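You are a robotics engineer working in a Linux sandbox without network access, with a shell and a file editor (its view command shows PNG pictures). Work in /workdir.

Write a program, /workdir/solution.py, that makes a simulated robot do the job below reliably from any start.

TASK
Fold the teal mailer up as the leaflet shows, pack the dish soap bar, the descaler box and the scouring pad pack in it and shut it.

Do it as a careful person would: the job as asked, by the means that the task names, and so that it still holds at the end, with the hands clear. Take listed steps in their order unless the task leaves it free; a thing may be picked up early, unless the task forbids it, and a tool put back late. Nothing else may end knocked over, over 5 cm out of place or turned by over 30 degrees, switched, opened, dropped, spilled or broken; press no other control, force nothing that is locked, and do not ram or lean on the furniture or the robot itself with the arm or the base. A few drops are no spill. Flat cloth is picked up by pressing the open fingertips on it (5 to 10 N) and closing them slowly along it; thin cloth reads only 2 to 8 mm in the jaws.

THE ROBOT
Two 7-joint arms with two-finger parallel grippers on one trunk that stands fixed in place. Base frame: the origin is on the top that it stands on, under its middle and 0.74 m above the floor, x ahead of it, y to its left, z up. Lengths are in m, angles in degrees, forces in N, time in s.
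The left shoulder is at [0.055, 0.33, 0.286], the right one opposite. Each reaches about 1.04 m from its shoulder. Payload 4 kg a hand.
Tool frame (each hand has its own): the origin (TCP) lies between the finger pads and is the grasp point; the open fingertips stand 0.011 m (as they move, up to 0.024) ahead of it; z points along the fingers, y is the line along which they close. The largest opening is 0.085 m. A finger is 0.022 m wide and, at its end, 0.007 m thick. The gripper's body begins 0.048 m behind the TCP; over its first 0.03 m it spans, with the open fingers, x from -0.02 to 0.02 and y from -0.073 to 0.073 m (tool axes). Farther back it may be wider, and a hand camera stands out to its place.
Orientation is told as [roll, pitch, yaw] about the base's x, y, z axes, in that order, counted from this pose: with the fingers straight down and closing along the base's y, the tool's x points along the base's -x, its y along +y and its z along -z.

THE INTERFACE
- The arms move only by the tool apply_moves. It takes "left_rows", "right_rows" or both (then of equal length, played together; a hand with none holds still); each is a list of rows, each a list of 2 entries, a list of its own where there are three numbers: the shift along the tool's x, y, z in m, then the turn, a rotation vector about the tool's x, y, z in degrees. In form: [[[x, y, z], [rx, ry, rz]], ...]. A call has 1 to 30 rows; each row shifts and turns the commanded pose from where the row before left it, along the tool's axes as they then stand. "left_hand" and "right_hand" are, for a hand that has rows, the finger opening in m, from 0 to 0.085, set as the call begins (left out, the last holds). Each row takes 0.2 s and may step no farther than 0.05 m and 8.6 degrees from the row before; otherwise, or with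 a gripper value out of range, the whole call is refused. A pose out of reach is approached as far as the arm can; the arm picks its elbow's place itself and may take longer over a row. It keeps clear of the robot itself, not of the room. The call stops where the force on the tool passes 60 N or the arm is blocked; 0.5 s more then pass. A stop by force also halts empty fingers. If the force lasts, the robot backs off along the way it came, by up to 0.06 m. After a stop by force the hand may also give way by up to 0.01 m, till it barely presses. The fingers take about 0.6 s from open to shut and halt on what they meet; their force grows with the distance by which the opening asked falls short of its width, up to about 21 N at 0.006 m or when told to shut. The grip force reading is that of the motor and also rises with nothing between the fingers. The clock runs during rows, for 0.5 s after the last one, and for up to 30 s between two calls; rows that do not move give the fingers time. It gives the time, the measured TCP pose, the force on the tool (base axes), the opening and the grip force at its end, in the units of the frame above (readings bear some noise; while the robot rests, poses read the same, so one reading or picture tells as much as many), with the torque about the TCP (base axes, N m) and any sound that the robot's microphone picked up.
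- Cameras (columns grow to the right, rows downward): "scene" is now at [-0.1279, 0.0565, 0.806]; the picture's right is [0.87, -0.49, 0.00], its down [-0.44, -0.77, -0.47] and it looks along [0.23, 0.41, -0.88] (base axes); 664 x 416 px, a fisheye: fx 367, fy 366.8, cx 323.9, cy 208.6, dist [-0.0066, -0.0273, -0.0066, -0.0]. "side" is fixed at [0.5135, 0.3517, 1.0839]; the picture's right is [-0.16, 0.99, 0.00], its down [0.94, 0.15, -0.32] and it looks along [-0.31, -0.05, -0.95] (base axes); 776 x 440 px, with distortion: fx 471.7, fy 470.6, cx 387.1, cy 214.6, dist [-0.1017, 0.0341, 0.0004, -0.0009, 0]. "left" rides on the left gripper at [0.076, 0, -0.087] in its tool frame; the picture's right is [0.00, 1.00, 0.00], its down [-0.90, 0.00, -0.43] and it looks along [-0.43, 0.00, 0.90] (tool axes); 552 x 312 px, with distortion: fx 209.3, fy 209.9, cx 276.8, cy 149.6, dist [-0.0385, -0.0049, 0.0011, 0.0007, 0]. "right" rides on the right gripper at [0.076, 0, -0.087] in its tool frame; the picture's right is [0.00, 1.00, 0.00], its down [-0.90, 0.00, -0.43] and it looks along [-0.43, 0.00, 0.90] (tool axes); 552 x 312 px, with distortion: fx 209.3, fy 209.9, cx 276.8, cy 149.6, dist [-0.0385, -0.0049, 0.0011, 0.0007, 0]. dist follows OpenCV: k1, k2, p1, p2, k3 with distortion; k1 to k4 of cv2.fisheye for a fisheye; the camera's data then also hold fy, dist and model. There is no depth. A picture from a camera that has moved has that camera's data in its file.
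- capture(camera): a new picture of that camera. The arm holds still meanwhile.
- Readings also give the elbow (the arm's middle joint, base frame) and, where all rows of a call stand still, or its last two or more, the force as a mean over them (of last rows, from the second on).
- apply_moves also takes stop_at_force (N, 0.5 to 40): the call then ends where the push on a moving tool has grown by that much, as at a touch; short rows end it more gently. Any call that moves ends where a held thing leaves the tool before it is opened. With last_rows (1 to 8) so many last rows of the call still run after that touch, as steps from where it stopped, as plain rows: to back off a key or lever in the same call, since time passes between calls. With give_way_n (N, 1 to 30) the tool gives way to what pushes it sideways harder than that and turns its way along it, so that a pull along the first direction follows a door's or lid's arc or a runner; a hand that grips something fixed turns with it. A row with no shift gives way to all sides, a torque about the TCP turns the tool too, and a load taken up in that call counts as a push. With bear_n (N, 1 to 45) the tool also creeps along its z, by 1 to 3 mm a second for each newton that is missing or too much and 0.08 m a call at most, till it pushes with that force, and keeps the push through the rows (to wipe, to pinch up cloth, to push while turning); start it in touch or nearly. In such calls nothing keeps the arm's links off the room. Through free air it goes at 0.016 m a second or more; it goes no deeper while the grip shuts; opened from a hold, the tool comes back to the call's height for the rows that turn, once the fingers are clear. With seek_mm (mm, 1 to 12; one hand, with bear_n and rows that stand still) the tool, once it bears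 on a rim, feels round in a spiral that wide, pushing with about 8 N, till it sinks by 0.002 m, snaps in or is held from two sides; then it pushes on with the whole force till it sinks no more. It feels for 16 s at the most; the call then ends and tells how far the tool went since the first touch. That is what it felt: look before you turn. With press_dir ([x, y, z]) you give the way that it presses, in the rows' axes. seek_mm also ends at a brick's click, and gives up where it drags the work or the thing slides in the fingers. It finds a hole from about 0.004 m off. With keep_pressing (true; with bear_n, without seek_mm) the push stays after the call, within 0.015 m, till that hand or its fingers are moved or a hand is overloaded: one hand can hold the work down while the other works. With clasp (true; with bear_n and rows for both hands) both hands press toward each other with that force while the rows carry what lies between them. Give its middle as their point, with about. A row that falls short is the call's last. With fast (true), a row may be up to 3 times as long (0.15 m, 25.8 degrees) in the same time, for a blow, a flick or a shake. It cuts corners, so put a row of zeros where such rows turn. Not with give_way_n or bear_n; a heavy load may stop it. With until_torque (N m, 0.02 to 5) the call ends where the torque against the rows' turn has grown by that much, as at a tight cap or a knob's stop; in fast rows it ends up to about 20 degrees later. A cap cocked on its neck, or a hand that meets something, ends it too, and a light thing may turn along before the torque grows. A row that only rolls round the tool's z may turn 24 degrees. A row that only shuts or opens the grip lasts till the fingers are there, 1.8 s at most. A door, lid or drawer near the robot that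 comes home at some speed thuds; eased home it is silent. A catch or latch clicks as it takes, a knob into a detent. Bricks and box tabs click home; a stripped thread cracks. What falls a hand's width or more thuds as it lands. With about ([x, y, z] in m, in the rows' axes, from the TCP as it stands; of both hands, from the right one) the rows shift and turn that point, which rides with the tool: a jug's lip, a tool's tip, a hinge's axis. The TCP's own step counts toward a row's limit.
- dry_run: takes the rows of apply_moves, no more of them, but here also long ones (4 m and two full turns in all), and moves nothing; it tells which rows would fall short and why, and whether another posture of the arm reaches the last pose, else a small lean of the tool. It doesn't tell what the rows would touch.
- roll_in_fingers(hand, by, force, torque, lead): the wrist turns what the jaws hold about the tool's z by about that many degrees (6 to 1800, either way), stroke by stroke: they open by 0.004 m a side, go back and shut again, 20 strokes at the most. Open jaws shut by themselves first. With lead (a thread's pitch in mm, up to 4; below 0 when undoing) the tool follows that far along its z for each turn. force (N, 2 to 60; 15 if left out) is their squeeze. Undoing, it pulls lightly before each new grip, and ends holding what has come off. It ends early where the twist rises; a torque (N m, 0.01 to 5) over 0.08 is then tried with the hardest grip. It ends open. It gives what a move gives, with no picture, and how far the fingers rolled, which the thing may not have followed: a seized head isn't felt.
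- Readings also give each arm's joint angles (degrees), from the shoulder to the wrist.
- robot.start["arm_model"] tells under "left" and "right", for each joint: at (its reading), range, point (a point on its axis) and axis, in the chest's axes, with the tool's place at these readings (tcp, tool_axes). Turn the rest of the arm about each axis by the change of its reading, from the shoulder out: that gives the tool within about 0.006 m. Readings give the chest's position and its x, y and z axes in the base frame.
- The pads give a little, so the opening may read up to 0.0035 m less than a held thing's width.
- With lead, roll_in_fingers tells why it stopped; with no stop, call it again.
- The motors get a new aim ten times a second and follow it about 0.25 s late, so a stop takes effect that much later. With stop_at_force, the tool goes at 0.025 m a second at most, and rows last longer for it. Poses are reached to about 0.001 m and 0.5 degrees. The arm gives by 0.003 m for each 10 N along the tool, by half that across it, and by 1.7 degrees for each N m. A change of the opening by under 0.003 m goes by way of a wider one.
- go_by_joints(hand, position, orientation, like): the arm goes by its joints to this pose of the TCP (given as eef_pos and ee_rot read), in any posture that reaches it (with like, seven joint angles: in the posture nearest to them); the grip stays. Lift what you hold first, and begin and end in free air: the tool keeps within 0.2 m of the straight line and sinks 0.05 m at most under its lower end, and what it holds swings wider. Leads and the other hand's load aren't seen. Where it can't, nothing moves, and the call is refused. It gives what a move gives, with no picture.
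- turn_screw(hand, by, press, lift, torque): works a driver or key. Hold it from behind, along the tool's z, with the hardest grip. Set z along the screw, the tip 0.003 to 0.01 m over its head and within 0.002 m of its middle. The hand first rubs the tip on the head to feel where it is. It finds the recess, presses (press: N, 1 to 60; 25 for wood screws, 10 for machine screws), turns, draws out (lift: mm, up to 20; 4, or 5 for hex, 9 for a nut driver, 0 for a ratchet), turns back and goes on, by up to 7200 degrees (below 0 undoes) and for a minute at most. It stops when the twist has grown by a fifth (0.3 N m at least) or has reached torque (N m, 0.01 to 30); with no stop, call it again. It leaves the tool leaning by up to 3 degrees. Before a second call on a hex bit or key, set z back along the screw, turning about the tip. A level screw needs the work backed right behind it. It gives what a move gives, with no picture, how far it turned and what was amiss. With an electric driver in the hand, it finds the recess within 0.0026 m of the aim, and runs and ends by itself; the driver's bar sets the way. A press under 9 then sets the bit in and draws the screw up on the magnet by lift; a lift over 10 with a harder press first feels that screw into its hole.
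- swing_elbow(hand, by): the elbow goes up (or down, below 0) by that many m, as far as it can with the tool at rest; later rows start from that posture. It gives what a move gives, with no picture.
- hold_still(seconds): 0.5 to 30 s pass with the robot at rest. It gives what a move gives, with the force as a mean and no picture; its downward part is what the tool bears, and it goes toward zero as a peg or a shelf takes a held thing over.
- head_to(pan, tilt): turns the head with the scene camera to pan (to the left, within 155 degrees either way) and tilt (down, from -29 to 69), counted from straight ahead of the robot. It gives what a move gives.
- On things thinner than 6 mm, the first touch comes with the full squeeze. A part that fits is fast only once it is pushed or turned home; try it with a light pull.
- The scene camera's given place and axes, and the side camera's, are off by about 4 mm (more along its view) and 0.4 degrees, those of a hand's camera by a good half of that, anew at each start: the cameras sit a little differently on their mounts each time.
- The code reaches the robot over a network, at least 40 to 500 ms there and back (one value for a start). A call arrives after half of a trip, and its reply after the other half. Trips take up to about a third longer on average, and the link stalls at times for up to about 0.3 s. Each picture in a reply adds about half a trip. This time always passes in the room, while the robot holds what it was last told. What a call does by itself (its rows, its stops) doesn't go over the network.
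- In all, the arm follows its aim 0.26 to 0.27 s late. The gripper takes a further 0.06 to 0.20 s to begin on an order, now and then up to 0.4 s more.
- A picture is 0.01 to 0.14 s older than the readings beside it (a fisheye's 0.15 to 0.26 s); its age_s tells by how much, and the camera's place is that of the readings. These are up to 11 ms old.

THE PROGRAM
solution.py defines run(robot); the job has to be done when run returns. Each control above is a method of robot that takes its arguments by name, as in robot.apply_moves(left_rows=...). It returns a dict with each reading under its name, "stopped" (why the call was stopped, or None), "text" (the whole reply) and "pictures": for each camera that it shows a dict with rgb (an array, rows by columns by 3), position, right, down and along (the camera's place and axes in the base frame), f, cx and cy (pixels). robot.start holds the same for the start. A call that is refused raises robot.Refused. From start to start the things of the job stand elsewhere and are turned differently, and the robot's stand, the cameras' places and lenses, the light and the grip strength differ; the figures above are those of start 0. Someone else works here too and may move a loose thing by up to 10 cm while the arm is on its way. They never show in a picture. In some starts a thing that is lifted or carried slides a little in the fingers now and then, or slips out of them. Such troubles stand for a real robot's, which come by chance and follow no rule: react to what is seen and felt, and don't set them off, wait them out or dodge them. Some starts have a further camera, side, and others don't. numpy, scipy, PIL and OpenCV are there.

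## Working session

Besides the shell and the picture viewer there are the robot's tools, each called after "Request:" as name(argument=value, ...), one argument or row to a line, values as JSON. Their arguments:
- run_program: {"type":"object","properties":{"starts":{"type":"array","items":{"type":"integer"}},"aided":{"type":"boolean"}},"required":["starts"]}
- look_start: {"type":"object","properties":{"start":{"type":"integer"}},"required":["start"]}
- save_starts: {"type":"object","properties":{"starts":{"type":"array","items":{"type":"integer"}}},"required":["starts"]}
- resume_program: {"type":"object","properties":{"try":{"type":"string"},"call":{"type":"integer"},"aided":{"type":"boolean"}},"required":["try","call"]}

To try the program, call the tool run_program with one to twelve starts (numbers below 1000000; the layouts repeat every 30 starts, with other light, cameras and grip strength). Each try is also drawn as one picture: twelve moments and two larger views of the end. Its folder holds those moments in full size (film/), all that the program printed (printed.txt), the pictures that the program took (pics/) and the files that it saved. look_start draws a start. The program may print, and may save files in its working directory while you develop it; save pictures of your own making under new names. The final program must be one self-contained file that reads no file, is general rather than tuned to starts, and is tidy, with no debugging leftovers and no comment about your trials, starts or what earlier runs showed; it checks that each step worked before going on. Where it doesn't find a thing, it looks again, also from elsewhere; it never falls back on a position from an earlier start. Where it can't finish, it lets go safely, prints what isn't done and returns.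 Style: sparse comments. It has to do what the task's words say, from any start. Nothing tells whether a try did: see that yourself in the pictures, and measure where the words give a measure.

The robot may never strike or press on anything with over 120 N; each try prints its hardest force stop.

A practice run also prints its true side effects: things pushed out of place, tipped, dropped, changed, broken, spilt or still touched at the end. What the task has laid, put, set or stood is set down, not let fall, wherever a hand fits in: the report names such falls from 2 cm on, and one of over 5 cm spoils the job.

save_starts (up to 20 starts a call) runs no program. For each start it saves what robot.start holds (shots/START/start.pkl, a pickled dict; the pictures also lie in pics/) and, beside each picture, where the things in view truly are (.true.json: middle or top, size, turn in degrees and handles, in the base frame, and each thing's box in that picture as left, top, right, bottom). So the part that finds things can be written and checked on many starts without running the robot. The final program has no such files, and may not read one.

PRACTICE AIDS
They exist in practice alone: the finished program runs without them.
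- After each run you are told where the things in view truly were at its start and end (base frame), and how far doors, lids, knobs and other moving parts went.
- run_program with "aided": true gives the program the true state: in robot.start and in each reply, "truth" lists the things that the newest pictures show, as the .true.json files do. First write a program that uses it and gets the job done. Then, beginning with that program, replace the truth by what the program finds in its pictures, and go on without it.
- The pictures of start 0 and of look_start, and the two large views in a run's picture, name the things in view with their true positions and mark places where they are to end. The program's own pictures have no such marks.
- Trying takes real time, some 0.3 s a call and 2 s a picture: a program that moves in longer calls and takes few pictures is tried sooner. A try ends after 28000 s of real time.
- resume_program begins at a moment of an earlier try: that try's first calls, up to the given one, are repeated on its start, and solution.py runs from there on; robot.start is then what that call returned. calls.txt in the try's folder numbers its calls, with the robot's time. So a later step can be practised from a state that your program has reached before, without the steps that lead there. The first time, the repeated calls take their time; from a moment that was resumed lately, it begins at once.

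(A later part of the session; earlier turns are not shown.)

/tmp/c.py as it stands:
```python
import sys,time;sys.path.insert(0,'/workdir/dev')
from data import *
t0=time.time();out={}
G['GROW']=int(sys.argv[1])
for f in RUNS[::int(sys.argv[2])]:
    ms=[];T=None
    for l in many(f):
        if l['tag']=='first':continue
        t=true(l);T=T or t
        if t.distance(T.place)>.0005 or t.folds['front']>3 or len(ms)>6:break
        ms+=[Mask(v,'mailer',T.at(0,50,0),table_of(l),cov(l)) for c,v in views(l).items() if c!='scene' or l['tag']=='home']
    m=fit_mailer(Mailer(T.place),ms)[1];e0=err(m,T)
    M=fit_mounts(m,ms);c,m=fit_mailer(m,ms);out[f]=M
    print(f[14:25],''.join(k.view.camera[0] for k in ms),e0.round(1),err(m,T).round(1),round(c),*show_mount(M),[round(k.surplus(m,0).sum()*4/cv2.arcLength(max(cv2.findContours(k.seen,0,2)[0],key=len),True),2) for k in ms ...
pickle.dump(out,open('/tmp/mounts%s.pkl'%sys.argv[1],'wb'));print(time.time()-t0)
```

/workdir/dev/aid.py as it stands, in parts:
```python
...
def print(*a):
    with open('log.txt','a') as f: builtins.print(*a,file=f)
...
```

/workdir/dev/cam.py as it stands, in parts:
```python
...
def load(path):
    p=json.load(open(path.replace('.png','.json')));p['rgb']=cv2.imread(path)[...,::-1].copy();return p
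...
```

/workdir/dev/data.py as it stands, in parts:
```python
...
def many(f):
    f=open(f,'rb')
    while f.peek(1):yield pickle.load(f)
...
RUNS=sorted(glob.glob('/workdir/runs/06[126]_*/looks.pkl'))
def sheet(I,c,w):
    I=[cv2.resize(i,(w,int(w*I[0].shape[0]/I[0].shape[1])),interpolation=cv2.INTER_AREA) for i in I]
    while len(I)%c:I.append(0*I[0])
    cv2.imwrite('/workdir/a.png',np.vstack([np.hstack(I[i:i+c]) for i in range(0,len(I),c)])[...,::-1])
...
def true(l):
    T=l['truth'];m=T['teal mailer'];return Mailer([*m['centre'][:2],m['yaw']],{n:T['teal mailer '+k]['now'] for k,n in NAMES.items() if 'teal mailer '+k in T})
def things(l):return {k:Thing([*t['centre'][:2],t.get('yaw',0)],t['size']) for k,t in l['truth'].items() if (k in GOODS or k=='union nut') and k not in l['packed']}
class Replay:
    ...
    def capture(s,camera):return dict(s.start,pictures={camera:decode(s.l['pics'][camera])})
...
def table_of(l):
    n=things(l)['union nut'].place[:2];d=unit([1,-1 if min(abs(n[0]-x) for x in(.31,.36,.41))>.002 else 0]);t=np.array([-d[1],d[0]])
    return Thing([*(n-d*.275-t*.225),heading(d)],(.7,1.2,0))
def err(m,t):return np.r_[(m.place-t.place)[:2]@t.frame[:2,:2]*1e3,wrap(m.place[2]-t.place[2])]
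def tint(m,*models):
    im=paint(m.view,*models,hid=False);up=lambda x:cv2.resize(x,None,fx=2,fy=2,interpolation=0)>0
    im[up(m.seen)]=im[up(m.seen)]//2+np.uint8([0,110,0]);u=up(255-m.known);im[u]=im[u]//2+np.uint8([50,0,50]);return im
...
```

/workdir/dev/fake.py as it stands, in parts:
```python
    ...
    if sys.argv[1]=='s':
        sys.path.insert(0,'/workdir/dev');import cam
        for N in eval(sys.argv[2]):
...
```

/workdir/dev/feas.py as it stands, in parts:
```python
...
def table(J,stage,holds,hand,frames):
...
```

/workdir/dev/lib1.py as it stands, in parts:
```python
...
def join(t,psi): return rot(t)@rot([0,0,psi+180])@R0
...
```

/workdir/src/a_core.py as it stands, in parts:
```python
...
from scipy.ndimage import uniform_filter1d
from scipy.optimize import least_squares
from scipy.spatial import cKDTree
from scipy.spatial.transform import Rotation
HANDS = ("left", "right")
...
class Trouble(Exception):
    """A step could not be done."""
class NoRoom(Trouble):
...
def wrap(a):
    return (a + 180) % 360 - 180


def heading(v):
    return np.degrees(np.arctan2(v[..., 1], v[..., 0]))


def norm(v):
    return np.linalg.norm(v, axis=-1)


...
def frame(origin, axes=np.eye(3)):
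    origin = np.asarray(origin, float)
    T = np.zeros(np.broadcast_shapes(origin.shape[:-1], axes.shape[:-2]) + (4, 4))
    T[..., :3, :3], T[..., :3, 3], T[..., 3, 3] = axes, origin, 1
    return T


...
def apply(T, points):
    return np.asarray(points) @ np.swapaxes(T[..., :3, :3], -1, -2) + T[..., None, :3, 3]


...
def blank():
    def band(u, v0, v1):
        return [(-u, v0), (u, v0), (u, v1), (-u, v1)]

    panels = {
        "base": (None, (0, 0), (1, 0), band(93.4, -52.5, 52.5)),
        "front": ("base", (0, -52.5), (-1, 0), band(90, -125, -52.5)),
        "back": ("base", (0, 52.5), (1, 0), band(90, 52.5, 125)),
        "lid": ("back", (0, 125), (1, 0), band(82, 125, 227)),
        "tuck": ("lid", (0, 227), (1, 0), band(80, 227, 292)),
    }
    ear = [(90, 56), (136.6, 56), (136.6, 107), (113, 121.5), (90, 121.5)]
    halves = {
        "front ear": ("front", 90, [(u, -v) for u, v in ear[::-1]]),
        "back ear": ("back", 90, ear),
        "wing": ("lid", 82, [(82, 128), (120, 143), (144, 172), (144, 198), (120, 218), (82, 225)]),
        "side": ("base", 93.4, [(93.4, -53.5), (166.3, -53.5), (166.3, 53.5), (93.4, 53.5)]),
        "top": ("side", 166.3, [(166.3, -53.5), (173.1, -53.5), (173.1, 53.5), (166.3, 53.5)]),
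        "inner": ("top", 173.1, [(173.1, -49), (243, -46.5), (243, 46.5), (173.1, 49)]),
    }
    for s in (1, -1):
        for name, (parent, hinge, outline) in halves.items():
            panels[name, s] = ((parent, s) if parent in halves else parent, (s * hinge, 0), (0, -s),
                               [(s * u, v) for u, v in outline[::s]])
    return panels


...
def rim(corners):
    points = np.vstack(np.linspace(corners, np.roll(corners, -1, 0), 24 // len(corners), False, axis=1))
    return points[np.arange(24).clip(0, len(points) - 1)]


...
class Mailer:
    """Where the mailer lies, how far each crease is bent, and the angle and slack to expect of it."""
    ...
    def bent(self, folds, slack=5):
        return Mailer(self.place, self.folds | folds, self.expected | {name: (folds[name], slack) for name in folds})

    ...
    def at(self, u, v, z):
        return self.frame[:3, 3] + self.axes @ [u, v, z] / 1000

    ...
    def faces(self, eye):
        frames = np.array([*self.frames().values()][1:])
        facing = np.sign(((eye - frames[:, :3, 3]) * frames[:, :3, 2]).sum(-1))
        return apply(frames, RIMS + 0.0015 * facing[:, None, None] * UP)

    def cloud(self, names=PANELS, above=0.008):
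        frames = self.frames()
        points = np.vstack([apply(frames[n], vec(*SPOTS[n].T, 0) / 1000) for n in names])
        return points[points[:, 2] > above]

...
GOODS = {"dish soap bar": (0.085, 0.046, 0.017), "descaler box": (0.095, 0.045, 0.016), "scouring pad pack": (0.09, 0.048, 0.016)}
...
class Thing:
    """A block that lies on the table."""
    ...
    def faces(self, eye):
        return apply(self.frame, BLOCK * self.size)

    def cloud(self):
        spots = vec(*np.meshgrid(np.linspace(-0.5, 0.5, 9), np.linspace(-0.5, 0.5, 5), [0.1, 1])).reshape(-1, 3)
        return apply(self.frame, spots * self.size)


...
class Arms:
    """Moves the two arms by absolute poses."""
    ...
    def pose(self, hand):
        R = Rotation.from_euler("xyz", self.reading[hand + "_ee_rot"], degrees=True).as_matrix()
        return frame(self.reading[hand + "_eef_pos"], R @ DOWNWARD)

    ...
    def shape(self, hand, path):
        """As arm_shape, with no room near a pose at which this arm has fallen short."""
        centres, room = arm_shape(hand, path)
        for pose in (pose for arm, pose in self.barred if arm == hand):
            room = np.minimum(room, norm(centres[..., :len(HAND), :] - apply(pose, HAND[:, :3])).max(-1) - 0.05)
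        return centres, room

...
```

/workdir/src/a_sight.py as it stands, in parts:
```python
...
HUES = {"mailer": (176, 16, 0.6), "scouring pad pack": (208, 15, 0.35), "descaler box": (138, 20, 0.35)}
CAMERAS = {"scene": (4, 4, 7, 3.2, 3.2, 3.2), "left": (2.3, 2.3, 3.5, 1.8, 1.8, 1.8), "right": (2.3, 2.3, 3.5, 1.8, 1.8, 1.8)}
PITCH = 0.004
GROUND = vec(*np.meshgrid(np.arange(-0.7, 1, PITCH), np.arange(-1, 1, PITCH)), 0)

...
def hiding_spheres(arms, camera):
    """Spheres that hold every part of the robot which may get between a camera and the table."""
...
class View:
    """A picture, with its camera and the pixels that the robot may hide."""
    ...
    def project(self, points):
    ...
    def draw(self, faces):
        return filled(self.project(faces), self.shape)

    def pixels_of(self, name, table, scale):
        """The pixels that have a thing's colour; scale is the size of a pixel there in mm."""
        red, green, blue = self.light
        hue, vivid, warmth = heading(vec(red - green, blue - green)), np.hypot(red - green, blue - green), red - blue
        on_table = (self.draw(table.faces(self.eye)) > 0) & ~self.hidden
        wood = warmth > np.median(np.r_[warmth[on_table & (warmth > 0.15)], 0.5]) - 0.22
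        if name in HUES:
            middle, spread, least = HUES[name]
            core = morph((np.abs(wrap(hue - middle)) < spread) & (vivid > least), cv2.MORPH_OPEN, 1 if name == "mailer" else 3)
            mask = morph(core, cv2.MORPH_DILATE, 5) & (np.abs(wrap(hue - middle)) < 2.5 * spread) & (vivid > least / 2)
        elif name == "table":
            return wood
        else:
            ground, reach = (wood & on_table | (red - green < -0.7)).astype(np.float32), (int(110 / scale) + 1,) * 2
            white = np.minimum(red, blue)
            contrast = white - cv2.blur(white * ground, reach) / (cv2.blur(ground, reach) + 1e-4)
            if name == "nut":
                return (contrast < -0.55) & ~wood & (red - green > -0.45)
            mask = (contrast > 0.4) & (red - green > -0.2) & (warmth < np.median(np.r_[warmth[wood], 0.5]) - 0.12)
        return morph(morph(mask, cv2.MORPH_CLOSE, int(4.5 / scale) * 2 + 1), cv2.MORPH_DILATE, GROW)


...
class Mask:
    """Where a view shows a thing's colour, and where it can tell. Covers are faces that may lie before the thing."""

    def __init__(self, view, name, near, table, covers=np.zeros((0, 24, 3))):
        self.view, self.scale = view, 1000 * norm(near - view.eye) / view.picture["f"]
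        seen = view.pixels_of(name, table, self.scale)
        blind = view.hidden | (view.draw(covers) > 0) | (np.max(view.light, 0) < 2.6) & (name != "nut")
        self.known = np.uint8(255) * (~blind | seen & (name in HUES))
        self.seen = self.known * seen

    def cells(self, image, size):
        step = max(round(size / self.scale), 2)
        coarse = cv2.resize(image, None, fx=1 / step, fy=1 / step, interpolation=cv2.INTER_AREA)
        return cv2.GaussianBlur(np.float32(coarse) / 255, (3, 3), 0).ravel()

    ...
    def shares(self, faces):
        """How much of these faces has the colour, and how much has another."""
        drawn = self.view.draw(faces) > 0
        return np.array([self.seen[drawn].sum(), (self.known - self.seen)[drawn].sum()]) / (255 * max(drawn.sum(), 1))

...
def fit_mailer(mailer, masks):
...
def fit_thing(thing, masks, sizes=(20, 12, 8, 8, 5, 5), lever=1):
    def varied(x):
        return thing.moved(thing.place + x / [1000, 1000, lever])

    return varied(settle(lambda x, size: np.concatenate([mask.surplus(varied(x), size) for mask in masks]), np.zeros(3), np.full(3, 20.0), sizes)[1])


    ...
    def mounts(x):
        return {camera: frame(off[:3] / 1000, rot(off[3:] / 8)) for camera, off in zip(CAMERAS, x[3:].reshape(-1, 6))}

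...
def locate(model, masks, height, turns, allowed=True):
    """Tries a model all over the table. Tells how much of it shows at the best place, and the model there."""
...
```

View /workdir/a.png

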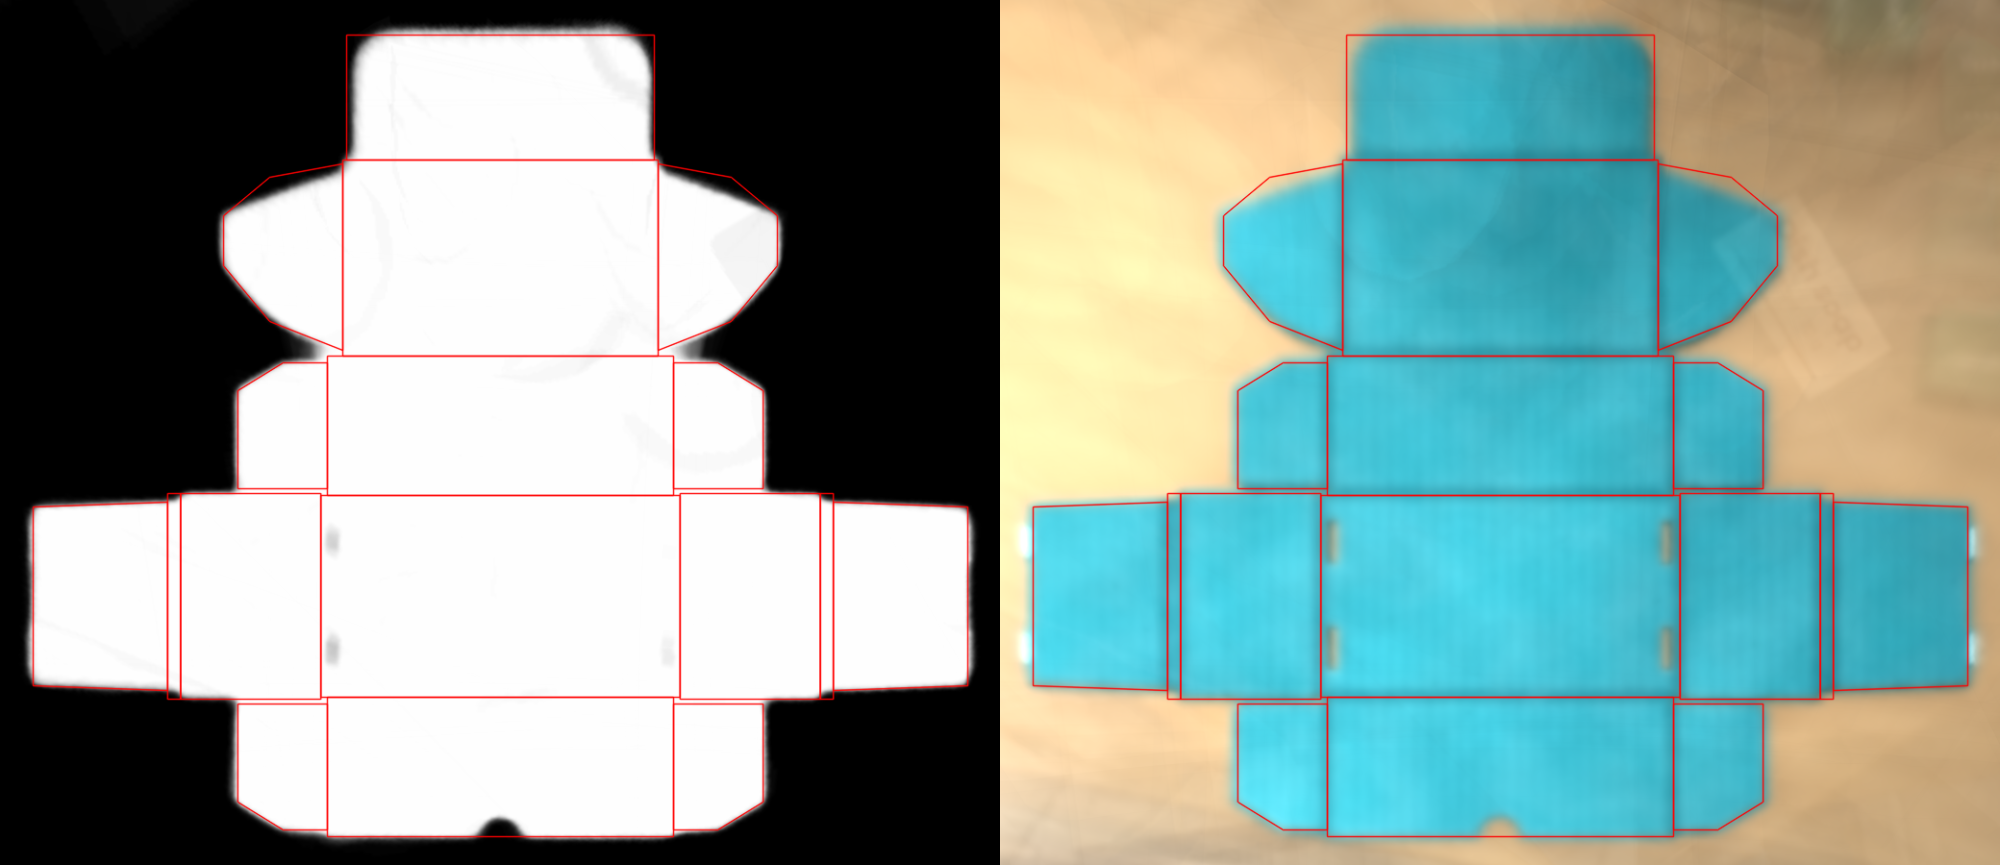

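```bash
cd /workdir && python3 - <<'E'
s=open('src/a_core.py').read()
s=s.replace('from scipy.optimize import least_squares\n','')
s=s.replace('''    def band(u, v0, v1):
        return [(-u, v0), (u, v0), (u, v1), (-u, v1)]
''','''    def mirrored(*half):
        return [*half] + [(-u, v) for u, v in half[::-1]]
''')
s=s.replace('band(93.4, -52.5, 52.5)','mirrored((93.4, -52.5), (93.4, 52.5))')
s=s.replace('band(90, -125, -52.5)','mirrored((5, -116), (11, -125), (90, -125), (90, -52.5))')
s=s.replace('band(90, 52.5, 125)','mirrored((90, 52.5), (90, 125))')
s=s.replace('band(82, 125, 227)','mirrored((82, 125), (82, 227))')
s=s.replace('band(80, 227, 292)','mirrored((77, 227), (77, 283), (64, 296))')
s=s.replace('[(82, 128), (120, 143), (144, 172), (144, 198), (120, 218), (82, 225)]','[(82, 128), (120, 143), (144.5, 171), (144.5, 199), (82, 222)]')
s=s.replace('[(166.3, -53.5), (173.1, -53.5), (173.1, 53.5), (166.3, 53.5)]','[(166.3, -50), (173.1, -50), (173.1, 50), (166.3, 50)]')
open('src/a_core.py','w').write(s)
s=open('src/a_sight.py').read()
s=s.replace('''PITCH = 0.004
''','''TABLE = (0.7, 1.21, 0)
LEAFLET = rim([(-0.135, -0.7, 0), (-0.135, 0.7, 0), (-0.36, 0.7, 0.4), (-0.36, -0.7, 0.4)])[None]
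PITCH = 0.004
''',1)
s=s.replace('''self.known = np.uint8(255) * (~blind | seen & (name in HUES))''','''self.known = ~view.draw(apply(table.frame, LEAFLET)) * (~blind | seen & (name in HUES))''')
open('src/a_sight.py','w').write(s)
E
python3 /tmp/c.py 1 1 | sed 's/  */ /g'
```

```text
061_start30 slrlr [ 0.4 -4.3 -0.2] [-0.6 -1. -0.2] 331 [ 1 1 -6 0 -2 5] [-1 2 -1 -2 4 -1] [ 4 2 -1 2 1 -4] [0.02, -0.05, 0.13]
061_start33 slrlr [ 3.1 0.6 -0.2] [ 0. 0.5 -0.1] 191 [-1 0 -4 5 3 -2] [ 0 0 1 -2 3 3] [ 1 0 -1 0 1 0] [0.15, 0.16, 0.19]
061_start34 slrlr [ 0.2 2.9 -0.1] [0.1 1.9 0. ] 229 [ 0 0 -5 1 -1 -3] [-1 -1 -1 1 2 -1] [ 3 1 -1 -2 0 1] [-0.06, 0.16, 0.04]
061_start39 slrlr [ 0.5 -1.8 -0.3] [1.6 0.9 0. ] 196 [-3 -2 -1 3 -2 0] [-3 -1 -1 -1 2 -2] [ 2 2 -6 0 -3 -3] [-0.02, 0.18, 0.11]
061_start49 slrlr [ 0.2 -0.5 0.4] [-1. -1.6 0.4] 321 [ 0 -2 -5 3 -1 6] [-1 -1 1 -2 2 -1] [-1 -1 -3 1 2 -2] [0.14, 0.14, -0.01]
061_start51 slrlr [ 0.2 -3.9 0.2] [-0.2 -1.2 0.5] 554 [ 4 3 -3 -1 -1 0] [-1 -1 1 -2 1 1] [ 1 2 -4 -1 0 -2] [-0.17, 0.08, 0.16]
061_start55 slrlr [ 0.6 -2.8 0.7] [-0.5 -0.7 0.6] 395 [ 1 -2 -10 3 0 3] [-1 1 -3 -3 1 -2] [ 3 1 0 -1 0 0] [-0.02, 0.11, -0.02]
061_start59 slrlr [ 1.7 -2.9 0.1] [-0. -0.5 0.2] 270 [ 0 0 1 0 0 -1] [-2 1 2 -1 1 -1] [ 2 2 1 -2 2 0] [-0.01, 0.17, 0.08]
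062_start61 slrlr [ 2. -3. 0.2] [ 0.6 -0.6 0.3] 308 [ 2 2 -1 -1 0 -2] [-3 1 -3 -1 2 2] [ 0 2 -6 0 1 -1] [-0.04, 0.18, 0.06]
062_start63 slrlr [0.9 1.3 0.1] [ 1.1 0.9 -0. ] 203 [-3 1 -2 2 1 -1] [-2 -2 1 -1 2 -1] [-1 0 -2 -1 0 1] [0.29, 0.2, 0.05]
062_start65 slrlr [ 1.4 -2.5 0.2] [ 0.3 -0.2 0.1] 307 [ 0 3 -1 1 -1 -2] [-1 -1 6 -5 3 2] [ 1 1 -2 0 3 0] [0.19, 0.18, 0.07]
062_start68 slrlr [ 3.1 0.7 -0.5] [ 2.3 -0.9 -0.2] 212 [ 2 0 -5 -1 2 -2] [-1 0 -2 1 1 -2] [ 1 -1 -1 0 0 -1] [0.15, 0.23, 0.06]
062_start71 slrlr [ 5.7 -1.4 0. ] [ 1.4 -2.4 -0.2] 338 [-1 2 -3 2 3 -1] [3 0 0 0 2 3] [ 2 1 3 1 0 -1] [0.22, 0.04, -0.05]
062_start73 slrlr [-0.4 0.3 0.2] [-4. -1.1 0. ] 422 [ 2 -4 -1 1 2 1] [ 0 -4 -1 -1 1 0] [ 0 -2 -2 -2 1 1] [0.06, 0.23, 0.18]
062_start76 slrllr [ 3.2 -0.1 -0.2] [ 3. -0.6 0.3] 380 [ 1 -1 -7 2 1 -2] [ 2 -1 4 -3 2 0] [ 0 0 -3 0 -2 -1] [-0.02, 0.25, 0.04]
062_start79 slrlr [ 5.4 -4.4 0.5] [ 1. -2.4 0.5] 1213 [ 3 2 -5 1 1 1] [ 0 -2 0 -2 2 2] [ 2 0 -3 1 3 -1] [0.04, -0.7, 0.13]
062_start81 slrlr [-3.3 -4.1 0.5] [-2.5 -1.7 0.7] 530 [ 0 3 -6 -1 -1 2] [-4 0 0 -1 2 3] [ 1 0 -8 0 -1 0] [-0.02, 0.27, 0.22]
062_start82 slrlr [ 2.5 -1.2 -0. ] [ 1.5 -0.5 -0.1] 265 [-3 3 -1 1 -3 0] [0 1 1 1 1 1] [2 1 1 0 0 0] [0.05, 0.0, 0.03]
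062_start86 slrlr [-1.8 -2.5 -0.3] [-2.1 -2.1 -0.4] 426 [ 1 -1 2 0 0 1] [ 2 0 2 -2 1 0] [-1 0 0 0 0 1] [-0.03, 0.04, -0.1]
062_start89 slrlr [ 1.7 -2.8 -0.1] [-0.4 -0.7 0.1] 223 [ 3 2 -8 0 1 1] [-2 1 0 -2 2 2] [ 2 1 -5 -1 -2 -2] [0.04, 0.11, 0.2]
066_start31 slrlr [ 2.3 -3.6 0.1] [ 1.1 -1.6 0.3] 317 [ 2 2 -4 0 1 -2] [-1 1 3 -2 1 2] [ 0 1 -3 0 1 -2] [0.07, 0.2, 0.07]
066_start33 slrlr [ 3.5 0.7 -0.2] [-1.1 0.3 -0.1] 177 [ 1 -1 -6 4 2 -2] [-1 -1 1 -3 4 3] [ 2 0 -2 0 0 1] [0.15, 0.08, 0.04]
066_start35 slrlr [ 1. -0.7 0.3] [-1.1 -0.8 0.2] 304 [ 1 -1 -4 1 0 0] [ 1 -1 0 -1 1 -1] [-1 0 -4 -1 2 0] [0.08, 0.11, 0.08]
066_start38 slrlr [-0.2 0.2 -0.7] [ 0.7 -0.2 -0.4] 194 [-1 -1 4 2 -2 -3] [ 0 0 -2 -1 0 0] [ 2 1 -2 -1 -2 -1] [-0.11, 0.23, 0.09]
066_start43 slrlr [ 0.7 -4.8 0.1] [-2.6 -1.8 0. ] 653 [ 0 4 -12 1 2 0] [-1 0 0 -2 3 -2] [ 4 2 -5 0 1 0] [0.66, 0.11, 0.17]
066_start46 slrllr [ 4.1 -2.5 -0.4] [ 2.8 -3.2 0.1] 757 [-1 0 -5 3 2 -2] [-2 3 0 -4 3 0] [ 3 -3 -3 1 1 -1] [0.11, 0.68, 0.05]
066_start49 slrlr [ 0.8 -0.5 0.4] [0.7 0. 0.3] 380 [-2 -1 -6 2 0 6] [-1 0 2 -2 2 -1] [-1 1 0 0 1 -1] [0.13, 0.17, 0.07]
066_start51 slrlr [ 0.5 -4.3 0.4] [ 2.1 -2.7 0.4] 546 [ 0 2 -3 -1 -1 1] [-1 -2 0 -1 0 3] [-1 1 -6 -1 0 -1] [-0.27, 0.18, 0.12]
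066_start52 slrlr [ 1.7 -1.1 -0.3] [ 1.3 -3.6 -0.2] 372 [ 0 6 -9 -2 3 -2] [ 1 0 -4 1 -1 0] [ 2 -3 0 2 -2 -2] [0.26, -0.05, 0.01]
066_start56 slrlr [ 1.2 -4.2 -0.6] [-1. -1.1 -0.4] 683 [-1 2 -6 -1 2 1] [-1 2 -1 -3 1 2] [ 2 0 -5 1 2 1] [0.56, 0.42, 0.15]
066_start59 slrlr [ 1.6 -3. 0.1] [-0.2 -0.4 0.2] 278 [ 0 2 1 1 0 -3] [-1 1 1 -1 1 0] [ 3 2 2 -3 1 0] [-0.07, 0.09, 0.07]
066_start60 slrlr [ 2.3 -5.4 -0.2] [ 0.7 -1.7 -0.2] 566 [ 6 0 -8 -1 1 2] [-2 0 2 -2 2 1] [ 6 1 -3 -1 0 -1] [0.09, 0.04, 0.13]
23.271559238433838
```

```bash
cd /workdir && cat >> src/a_sight.py <<'E'


def mismatch(model, masks):
    """The share of the model's and the colour's pixels in which they disagree."""
    drawn = [mask.view.draw(model.faces(mask.view.eye)) & mask.known for mask in masks]
    both, either = (sum(np.count_nonzero(join(image, mask.seen)) for image, mask in zip(drawn, masks)) for join in (np.minimum, np.maximum))
    return 1 - both / max(either, 1)


class Watch:
    """Keeps track of what lies where."""

    def __init__(self, robot):
        self.robot, self.arms, self.mounts = robot, Arms(robot), dict.fromkeys(CAMERAS, np.eye(4))
        self.table, self.mailer, self.things, self.packed = Thing((-0.2, 0, 0), TABLE), None, {}, {}

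    def view(self, camera):
        picture = self.robot.capture(camera=camera)["pictures"][camera]
        return View(camera, picture, self.mounts[camera], hiding_spheres(self.arms, camera))

    def views_of(self, points):
        """Pictures from the head, and from each hand that faces these points."""
        def faces_them(hand):
            x, y, z = (apply(np.linalg.inv(self.arms.pose(hand)), points) - LENS).T
            return np.mean((np.abs(y) < 1.2 * z) & (-z < x) & (x < 0.18 * z)) > 0.3

        return [self.view(camera) for camera in ("scene", *filter(faces_them, HANDS))]

    def beyond(self, points):
        return (points - self.table.place)[..., :2] @ self.table.frame[:2, 0] - TABLE[0] / 2

    def on_table(self, points):
        aside = np.abs((points - self.table.place)[..., :2] @ self.table.frame[:2, 1])
        return np.min([-self.beyond(points), self.beyond(points) + FREE_DEPTH, TABLE[1] / 2 - 0.005 - aside], 0)

    def find_table(self, views):
        def masks():
            teal = [Mask(view, "mailer", self.table.frame[:3, 3], self.table) for view in views]
            return [Mask(mask.view, "table", self.table.frame[:3, 3], self.table).without(mask.seen) for mask in teal]

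        share, self.table = locate(self.table, masks()[:1], 0, range(-75, 76, 5))
        if share < 0.15:
            raise Trouble("the table is not in sight")
        self.table = fit_thing(self.table, masks(), (40, 40, 20, 20, 10, 10), 8)

    def mailer_masks(self, views):
        covers = [thing.faces(None) for thing in (self.things | self.packed).values()]
        return [Mask(view, "mailer", self.mailer.at(0, 40, 30), self.table, covers) for view in views]

    def see(self, outcomes=(), views=None):
        """Finds the mailer, in the best fitting of these shapes."""
        views = views or self.views_of(self.mailer.cloud(above=-1))
        masks, guesses = self.mailer_masks(views), [self.mailer.bent(folds, 12) for folds in outcomes or [{}]]

        def best(mailers):
            fits = [fit_mailer(mailer, masks) for mailer in mailers]
            return fits[np.argmin([cost + 15 * (i > 0) for i, (cost, _) in enumerate(fits)])][1]

        mailer = best(guesses)
        if mismatch(mailer, masks) > 0.15:
            mailer = best([mailer] + [locate(guess, masks[:1], 0.003, range(0, 360, 10))[1] for guess in guesses])
        if mismatch(mailer, masks) > 0.35:
            raise Trouble("the mailer is not in sight")
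        self.mailer = mailer.bent({name: mailer.folds[name] for folds in outcomes for name in folds})
        return views

    def find(self, name, views):
        """Looks for a thing where it was, and then all over the table. Tells whether its place is known."""
        last = self.things.get(name, Thing(self.table.place, SIZES[name]))
        raised = [[face for face in self.mailer.faces(view.eye) if face[:, 2].max() > 0.015] for view in views]
        masks = [Mask(view, name, last.frame[:3, 3], self.table, covers) for view, covers in zip(views, raised)]

        def evidence(thing):
            shown, missing = np.transpose([mask.shares(thing.faces(None)[:1]) for mask in masks])
            return (shown - missing)[(shown + missing).argmax()] if shown.max() < 0.3 else shown.max() - np.median(missing)

        found = fit_thing(last, masks)
        if evidence(found) < 0.3:
            free = (self.on_table(GROUND) > 0.01) & (norm(GROUND[..., None, :] - POSTS).min(-1) > 0.06)
            found = fit_thing(locate(last, masks, 0.012, range(0, 180, 15), free)[1], masks)
        if evidence(found) >= 0.3:
            self.things[name] = found
        return name in self.things and evidence(self.things[name]) > -0.4
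E
python3 - <<'E'
s=open('/workdir/src/a_sight.py').read()
s=s.replace('''TABLE = (0.7, 1.21, 0)
''','''LENS = np.array([0.076, 0, -0.087])
SIZES = GOODS | {"nut": (0.026, 0.026, 0.025)}
POSTS = np.array([[0, 0, 0], [0.06, 0.33, 0], [0.06, -0.33, 0]])
TABLE, FREE_DEPTH = (0.7, 1.21, 0), 0.485
''')
s=s.replace("covers=np.zeros((0, 24, 3))):","covers=()):").replace("view.draw(covers)","view.draw(np.reshape(covers, (-1, 24, 3)))")
s=s.replace('''    def cells(self''','''    def without(self, pixels):
        self.known &= ~cv2.dilate(pixels, np.ones((5, 5)))
        self.seen &= self.known
        return self

    def cells(self''')
open('/workdir/src/a_sight.py','w').write(s)
s=open('/workdir/dev/data.py').read()
s=s.replace("t*.225),heading(d)],(.7,1.2,0))","t*.23),heading(d)],TABLE)")
s=s.replace("return {k:Thing([*t","return {k.replace('union ',''):Thing([*t").replace("things(l)['union nut']","things(l)['nut']")
open('/workdir/dev/data.py','w').write(s)
E
cat > /tmp/q.py <<'E'
import sys,time;sys.path.insert(0,'/workdir/dev')
from data import *
t0=time.time();I=[];MM=pickle.load(open('/tmp/mounts1.pkl','rb'))
for f in RUNS:
    l0,l=[l for _,l in zip(range(2),many(f))];T=things(l);tt=table_of(l)
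    W=Watch(Replay(l0));W.find_table([W.view('scene')]);o=[f[14:25],err(W.table,tt).round(1)]
    W.robot=Replay(l);W.arms=Arms(W.robot);W.mounts=MM[f];V=[W.view(c) for c in CAMERAS];W.find_table(V);o+=[err(W.table,tt).round(1)]
    W.mailer=Mailer(W.table.place);W.see(views=V);o+=[err(W.mailer,true(l)).round()]
    for k,t in T.items():
        if W.find(k,V):e=err(W.things[k],t);o+=[k[:2],round(norm(e[:2]))]+[round(wrap(2*e[2])/2)]*(k!='nut')
        else:o+=[k[:2],'--']
    print(*o)
print(time.time()-t0)
E
python3 /tmp/q.py | sed 's/  */ /g'
```

```text
061_start30 [ -2.3 -13.7 0.9] [ 5.8 -11.4 0.4] [-1. -1. -0.] di 7 1 de 3 -3 sc 4 -4 nu --
061_start33 [-12.9 -1.3 -0.6] [ 1.6 -10.8 -0.2] [ 0. 1. -0.] di 2 -2 de 2 2 sc 3 -4 nu --
061_start34 [-3.5 -4.5 -0. ] [ 2.4 -15.3 -0.2] [0. 2. 0.] di 4 0 de 3 2 sc 2 0 nu --
061_start39 [ -1.6 -19.6 0.6] [ 4.8 -14.6 -0.8] [2. 1. 0.] di 13 3 de 10 -2 sc 5 1 nu --
061_start49 [-6.8 -4.3 0.6] [11.2 -3. -0.4] [-1. -1. 0.] di 4 -4 de 4 -3 sc 4 -3 nu --
061_start51 [ 4.2 -15.9 0.2] [ 4.7 -9.5 0.2] [-0. -1. 0.] di 3 -2 de 1 -1 sc 4 2 nu 0
061_start55 [-10.3 -10.1 -0.1] [ 6.6 -4.6 -0.1] [-0. -1. 1.] di 3 -6 de 3 2 sc 4 1 nu --
061_start59 [ 0. -7.5 -0. ] [ 9. -11.5 0.3] [-0. -0. 0.] di 13 8 de 3 0 sc 4 -1 nu --
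062_start61 [ 0.5 -2.6 -0.1] [ 4. -7.8 0.2] [ 1. -1. 0.] di 2 -3 de 3 0 sc 1 1 nu --
062_start63 [-5.2 13.4 0.2] [ 1.6 -7.1 0. ] [1. 1. 0.] di 4 1 de 3 3 sc 6 -4 nu --
062_start65 [-2.1 -7.5 -0.7] [ 4.3 -9.9 0.1] [0. 0. 0.] di 3 0 de 2 0 sc 1 3 nu 2
062_start68 [-1.4 -4.8 0.1] [ 2.9 -13.3 -0.1] [ 2. -1. -0.] di 5 -2 de 3 1 sc 3 -1 nu 4
062_start71 [-7. 0.6 -0.9] [ 4. -8.4 -0. ] [ 2. -3. -0.] di 3 1 de 1 1 sc 1 -2 nu 3
062_start73 [-14.5 11.2 -1.3] [ 6. -6.5 0. ] [-4. -1. -0.] di 2 -1 de 3 1 sc 2 0 nu --
062_start76 [-8. 0. 0.1] [-0.6 -8.5 -0.7] [ 3. -0. 0.] di 6 -5 de 3 0 sc 3 0 nu 3
062_start79 [0.4 0.7 0.4] [ 8.4 -10. 0.2] [ 1. -2. 1.] di 7 2 de 6 -2 sc 5 -3 nu 3
062_start81 [ 6.4 -13.1 0.2] [ 6.9 -10.3 0.1] [-3. -2. 1.] di 3 -1 de 1 0 sc 4 1 nu --
062_start82 [ -2.1 -14.3 -0.6] [ 5.1 -2.4 0.1] [ 1. -1. -0.] di 5 2 de 1 0 sc 3 -1 nu --
062_start86 [-4.3 -9.4 0.1] [ 6.2 -9.8 -0.2] [-2. -2. -0.] di 1 -1 de 3 1 sc 3 1 nu --
062_start89 [-0.5 -3.9 0. ] [ 7.2 -10.6 0.1] [-0. -1. 0.] di 4 9 de 2 0 sc 4 3 nu --
066_start31 [ 2.5 -0.1 -0.4] [ 5.4 -7.8 0.2] [ 1. -2. 0.] di 3 2 de 4 0 sc 1 -1 nu --
066_start33 [-13.2 12.3 -0.3] [ 1.5 -12.6 -0.2] [-1. 0. -0.] di 2 -1 de 2 1 sc 3 -2 nu --
066_start35 [ -6.6 -14.9 -0.1] [ 6.3 -10.2 0.1] [-1. -1. 0.] di 2 5 de 3 -1 sc 0 -1 nu --
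066_start38 [ -0. -12.8 -0.5] [ -1.7 -11.3 -0.7] [ 1. -0. -0.] di 3 -2 de 307 -67 sc 2 1 nu 1
066_start43 [2.6 8.4 0.5] [ 6.7 -6.9 0.1] [-2. -2. 0.] di 3 -1 de 3 1 sc 1 -1 nu --
066_start46 [ -4. -14.1 0.5] [ 6.7 -9.2 -0.4] [ 3. -3. 0.] di 4 -8 de 5 -1 sc 5 1 nu 3
066_start49 [-7. -8.7 0.7] [ 9.7 -2.4 -0.3] [1. 0. 0.] di 6 -1 de 3 -1 sc 5 -2 nu --
066_start51 [ 3.6 -12.6 0.2] [ 6. -7.1 -0.1] [ 2. -3. 0.] di 4 -1 de 3 -1 sc 2 0 nu 3
066_start52 [ 9.9 -12.3 -0.1] [ 7.5 -13.7 0.2] [ 1. -4. -0.] di 4 -1 de 3 -1 sc 3 1 nu 5
066_start56 [-0.6 8.6 -1.3] [10.7 22.5 -1.5] [-1. -1. -0.] di 3 4 de 2 1 sc 6 -3 nu --
066_start59 [ 0.5 -8.3 0.1] [ 8.6 -10. 0.2] [-0. -0. 0.] di 10 6 de 4 0 sc 5 3 nu --
066_start60 [-2.4 1.2 0.4] [ 5.9 -8.7 -0.1] [ 1. -2. -0.] di 7 0 de 2 -2 sc 4 -22 nu --
121.44228792190552
```

```bash
cd /workdir && sed -i 's/TABLE, FREE_DEPTH = (0.7, 1.21, 0)/TABLE, FREE_DEPTH = (0.7, 1.2, 0)/; s/            return wood$/            return morph(wood, cv2.MORPH_ERODE, 3)/' src/a_sight.py && sed -i 's/t\*\.23)/t*.235)/' dev/data.py && cat >> dev/data.py <<'E'
def crop(im,v,p,r=60):
    x,y=(2*v.project(np.array(p,float))).round().astype(int).clip(0,[im.shape[1],im.shape[0]]);return np.pad(im,((r,r),(r,r),(0,0)))[y:y+2*r,x:x+2*r]
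E
cat > /tmp/v.py <<'E'
import sys,time;sys.path.insert(0,'/workdir/dev')
from data import *
I=[];MM=pickle.load(open('/tmp/mounts1.pkl','rb'))
for i,k in ((0,'nut'),(1,'nut'),(4,'nut'),(9,'nut'),(23,'descaler box')):
    f=RUNS[i];l0,l=[l for _,l in zip(range(2),many(f))];t=things(l)[k];tt=table_of(l);W=Watch(Replay(l));W.table=tt
    ms=[Mask(v,k,tt.frame[:3,3],tt) for v in views(l,MM[f]).values()]
    free = (W.on_table(GROUND) > 0.01) & (norm(GROUND[..., None, :] - POSTS).min(-1) > 0.06)
    s,x=locate(Thing(tt.place,SIZES[k]),ms,.012,range(0,180,15),free);y=fit_thing(x,ms);print(s,err(x,t).round(),err(y,t).round(),[m.shares(y.faces(0)[:1]).round(2) for m in ms])
    I+=[crop(tint(m,y),m.view,q.frame[:3,3]) for q in (t,y) for m in ms]
sheet(I,6,220)
E
python3 /tmp/v.py
```

```text
0.080353215 [ 4.  2. 58.] [ 5.  3. 49.] [array([0.49, 0.51]), array([0.58, 0.42]), array([0., 0.])]
-1.8996301e-16 [334. 347.  -2.] [334. 347.  -2.] [array([0., 0.]), array([0., 0.]), array([0., 0.])]
0.12301683 [ 6. -6. 73.] [  6.  -6. 110.] [array([0.68, 0.32]), array([0.53, 0.47]), array([0.45, 0.55])]
-3.1321198e-16 [338. 346.  43.] [338. 346.  43.] [array([0., 0.]), array([0., 0.]), array([0., 0.])]
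0.9129158 [ 2. -1.  3.] [ 2. -1. -0.] [array([1., 0.]), array([0.98, 0.02]), array([0.97, 0.03])]
```

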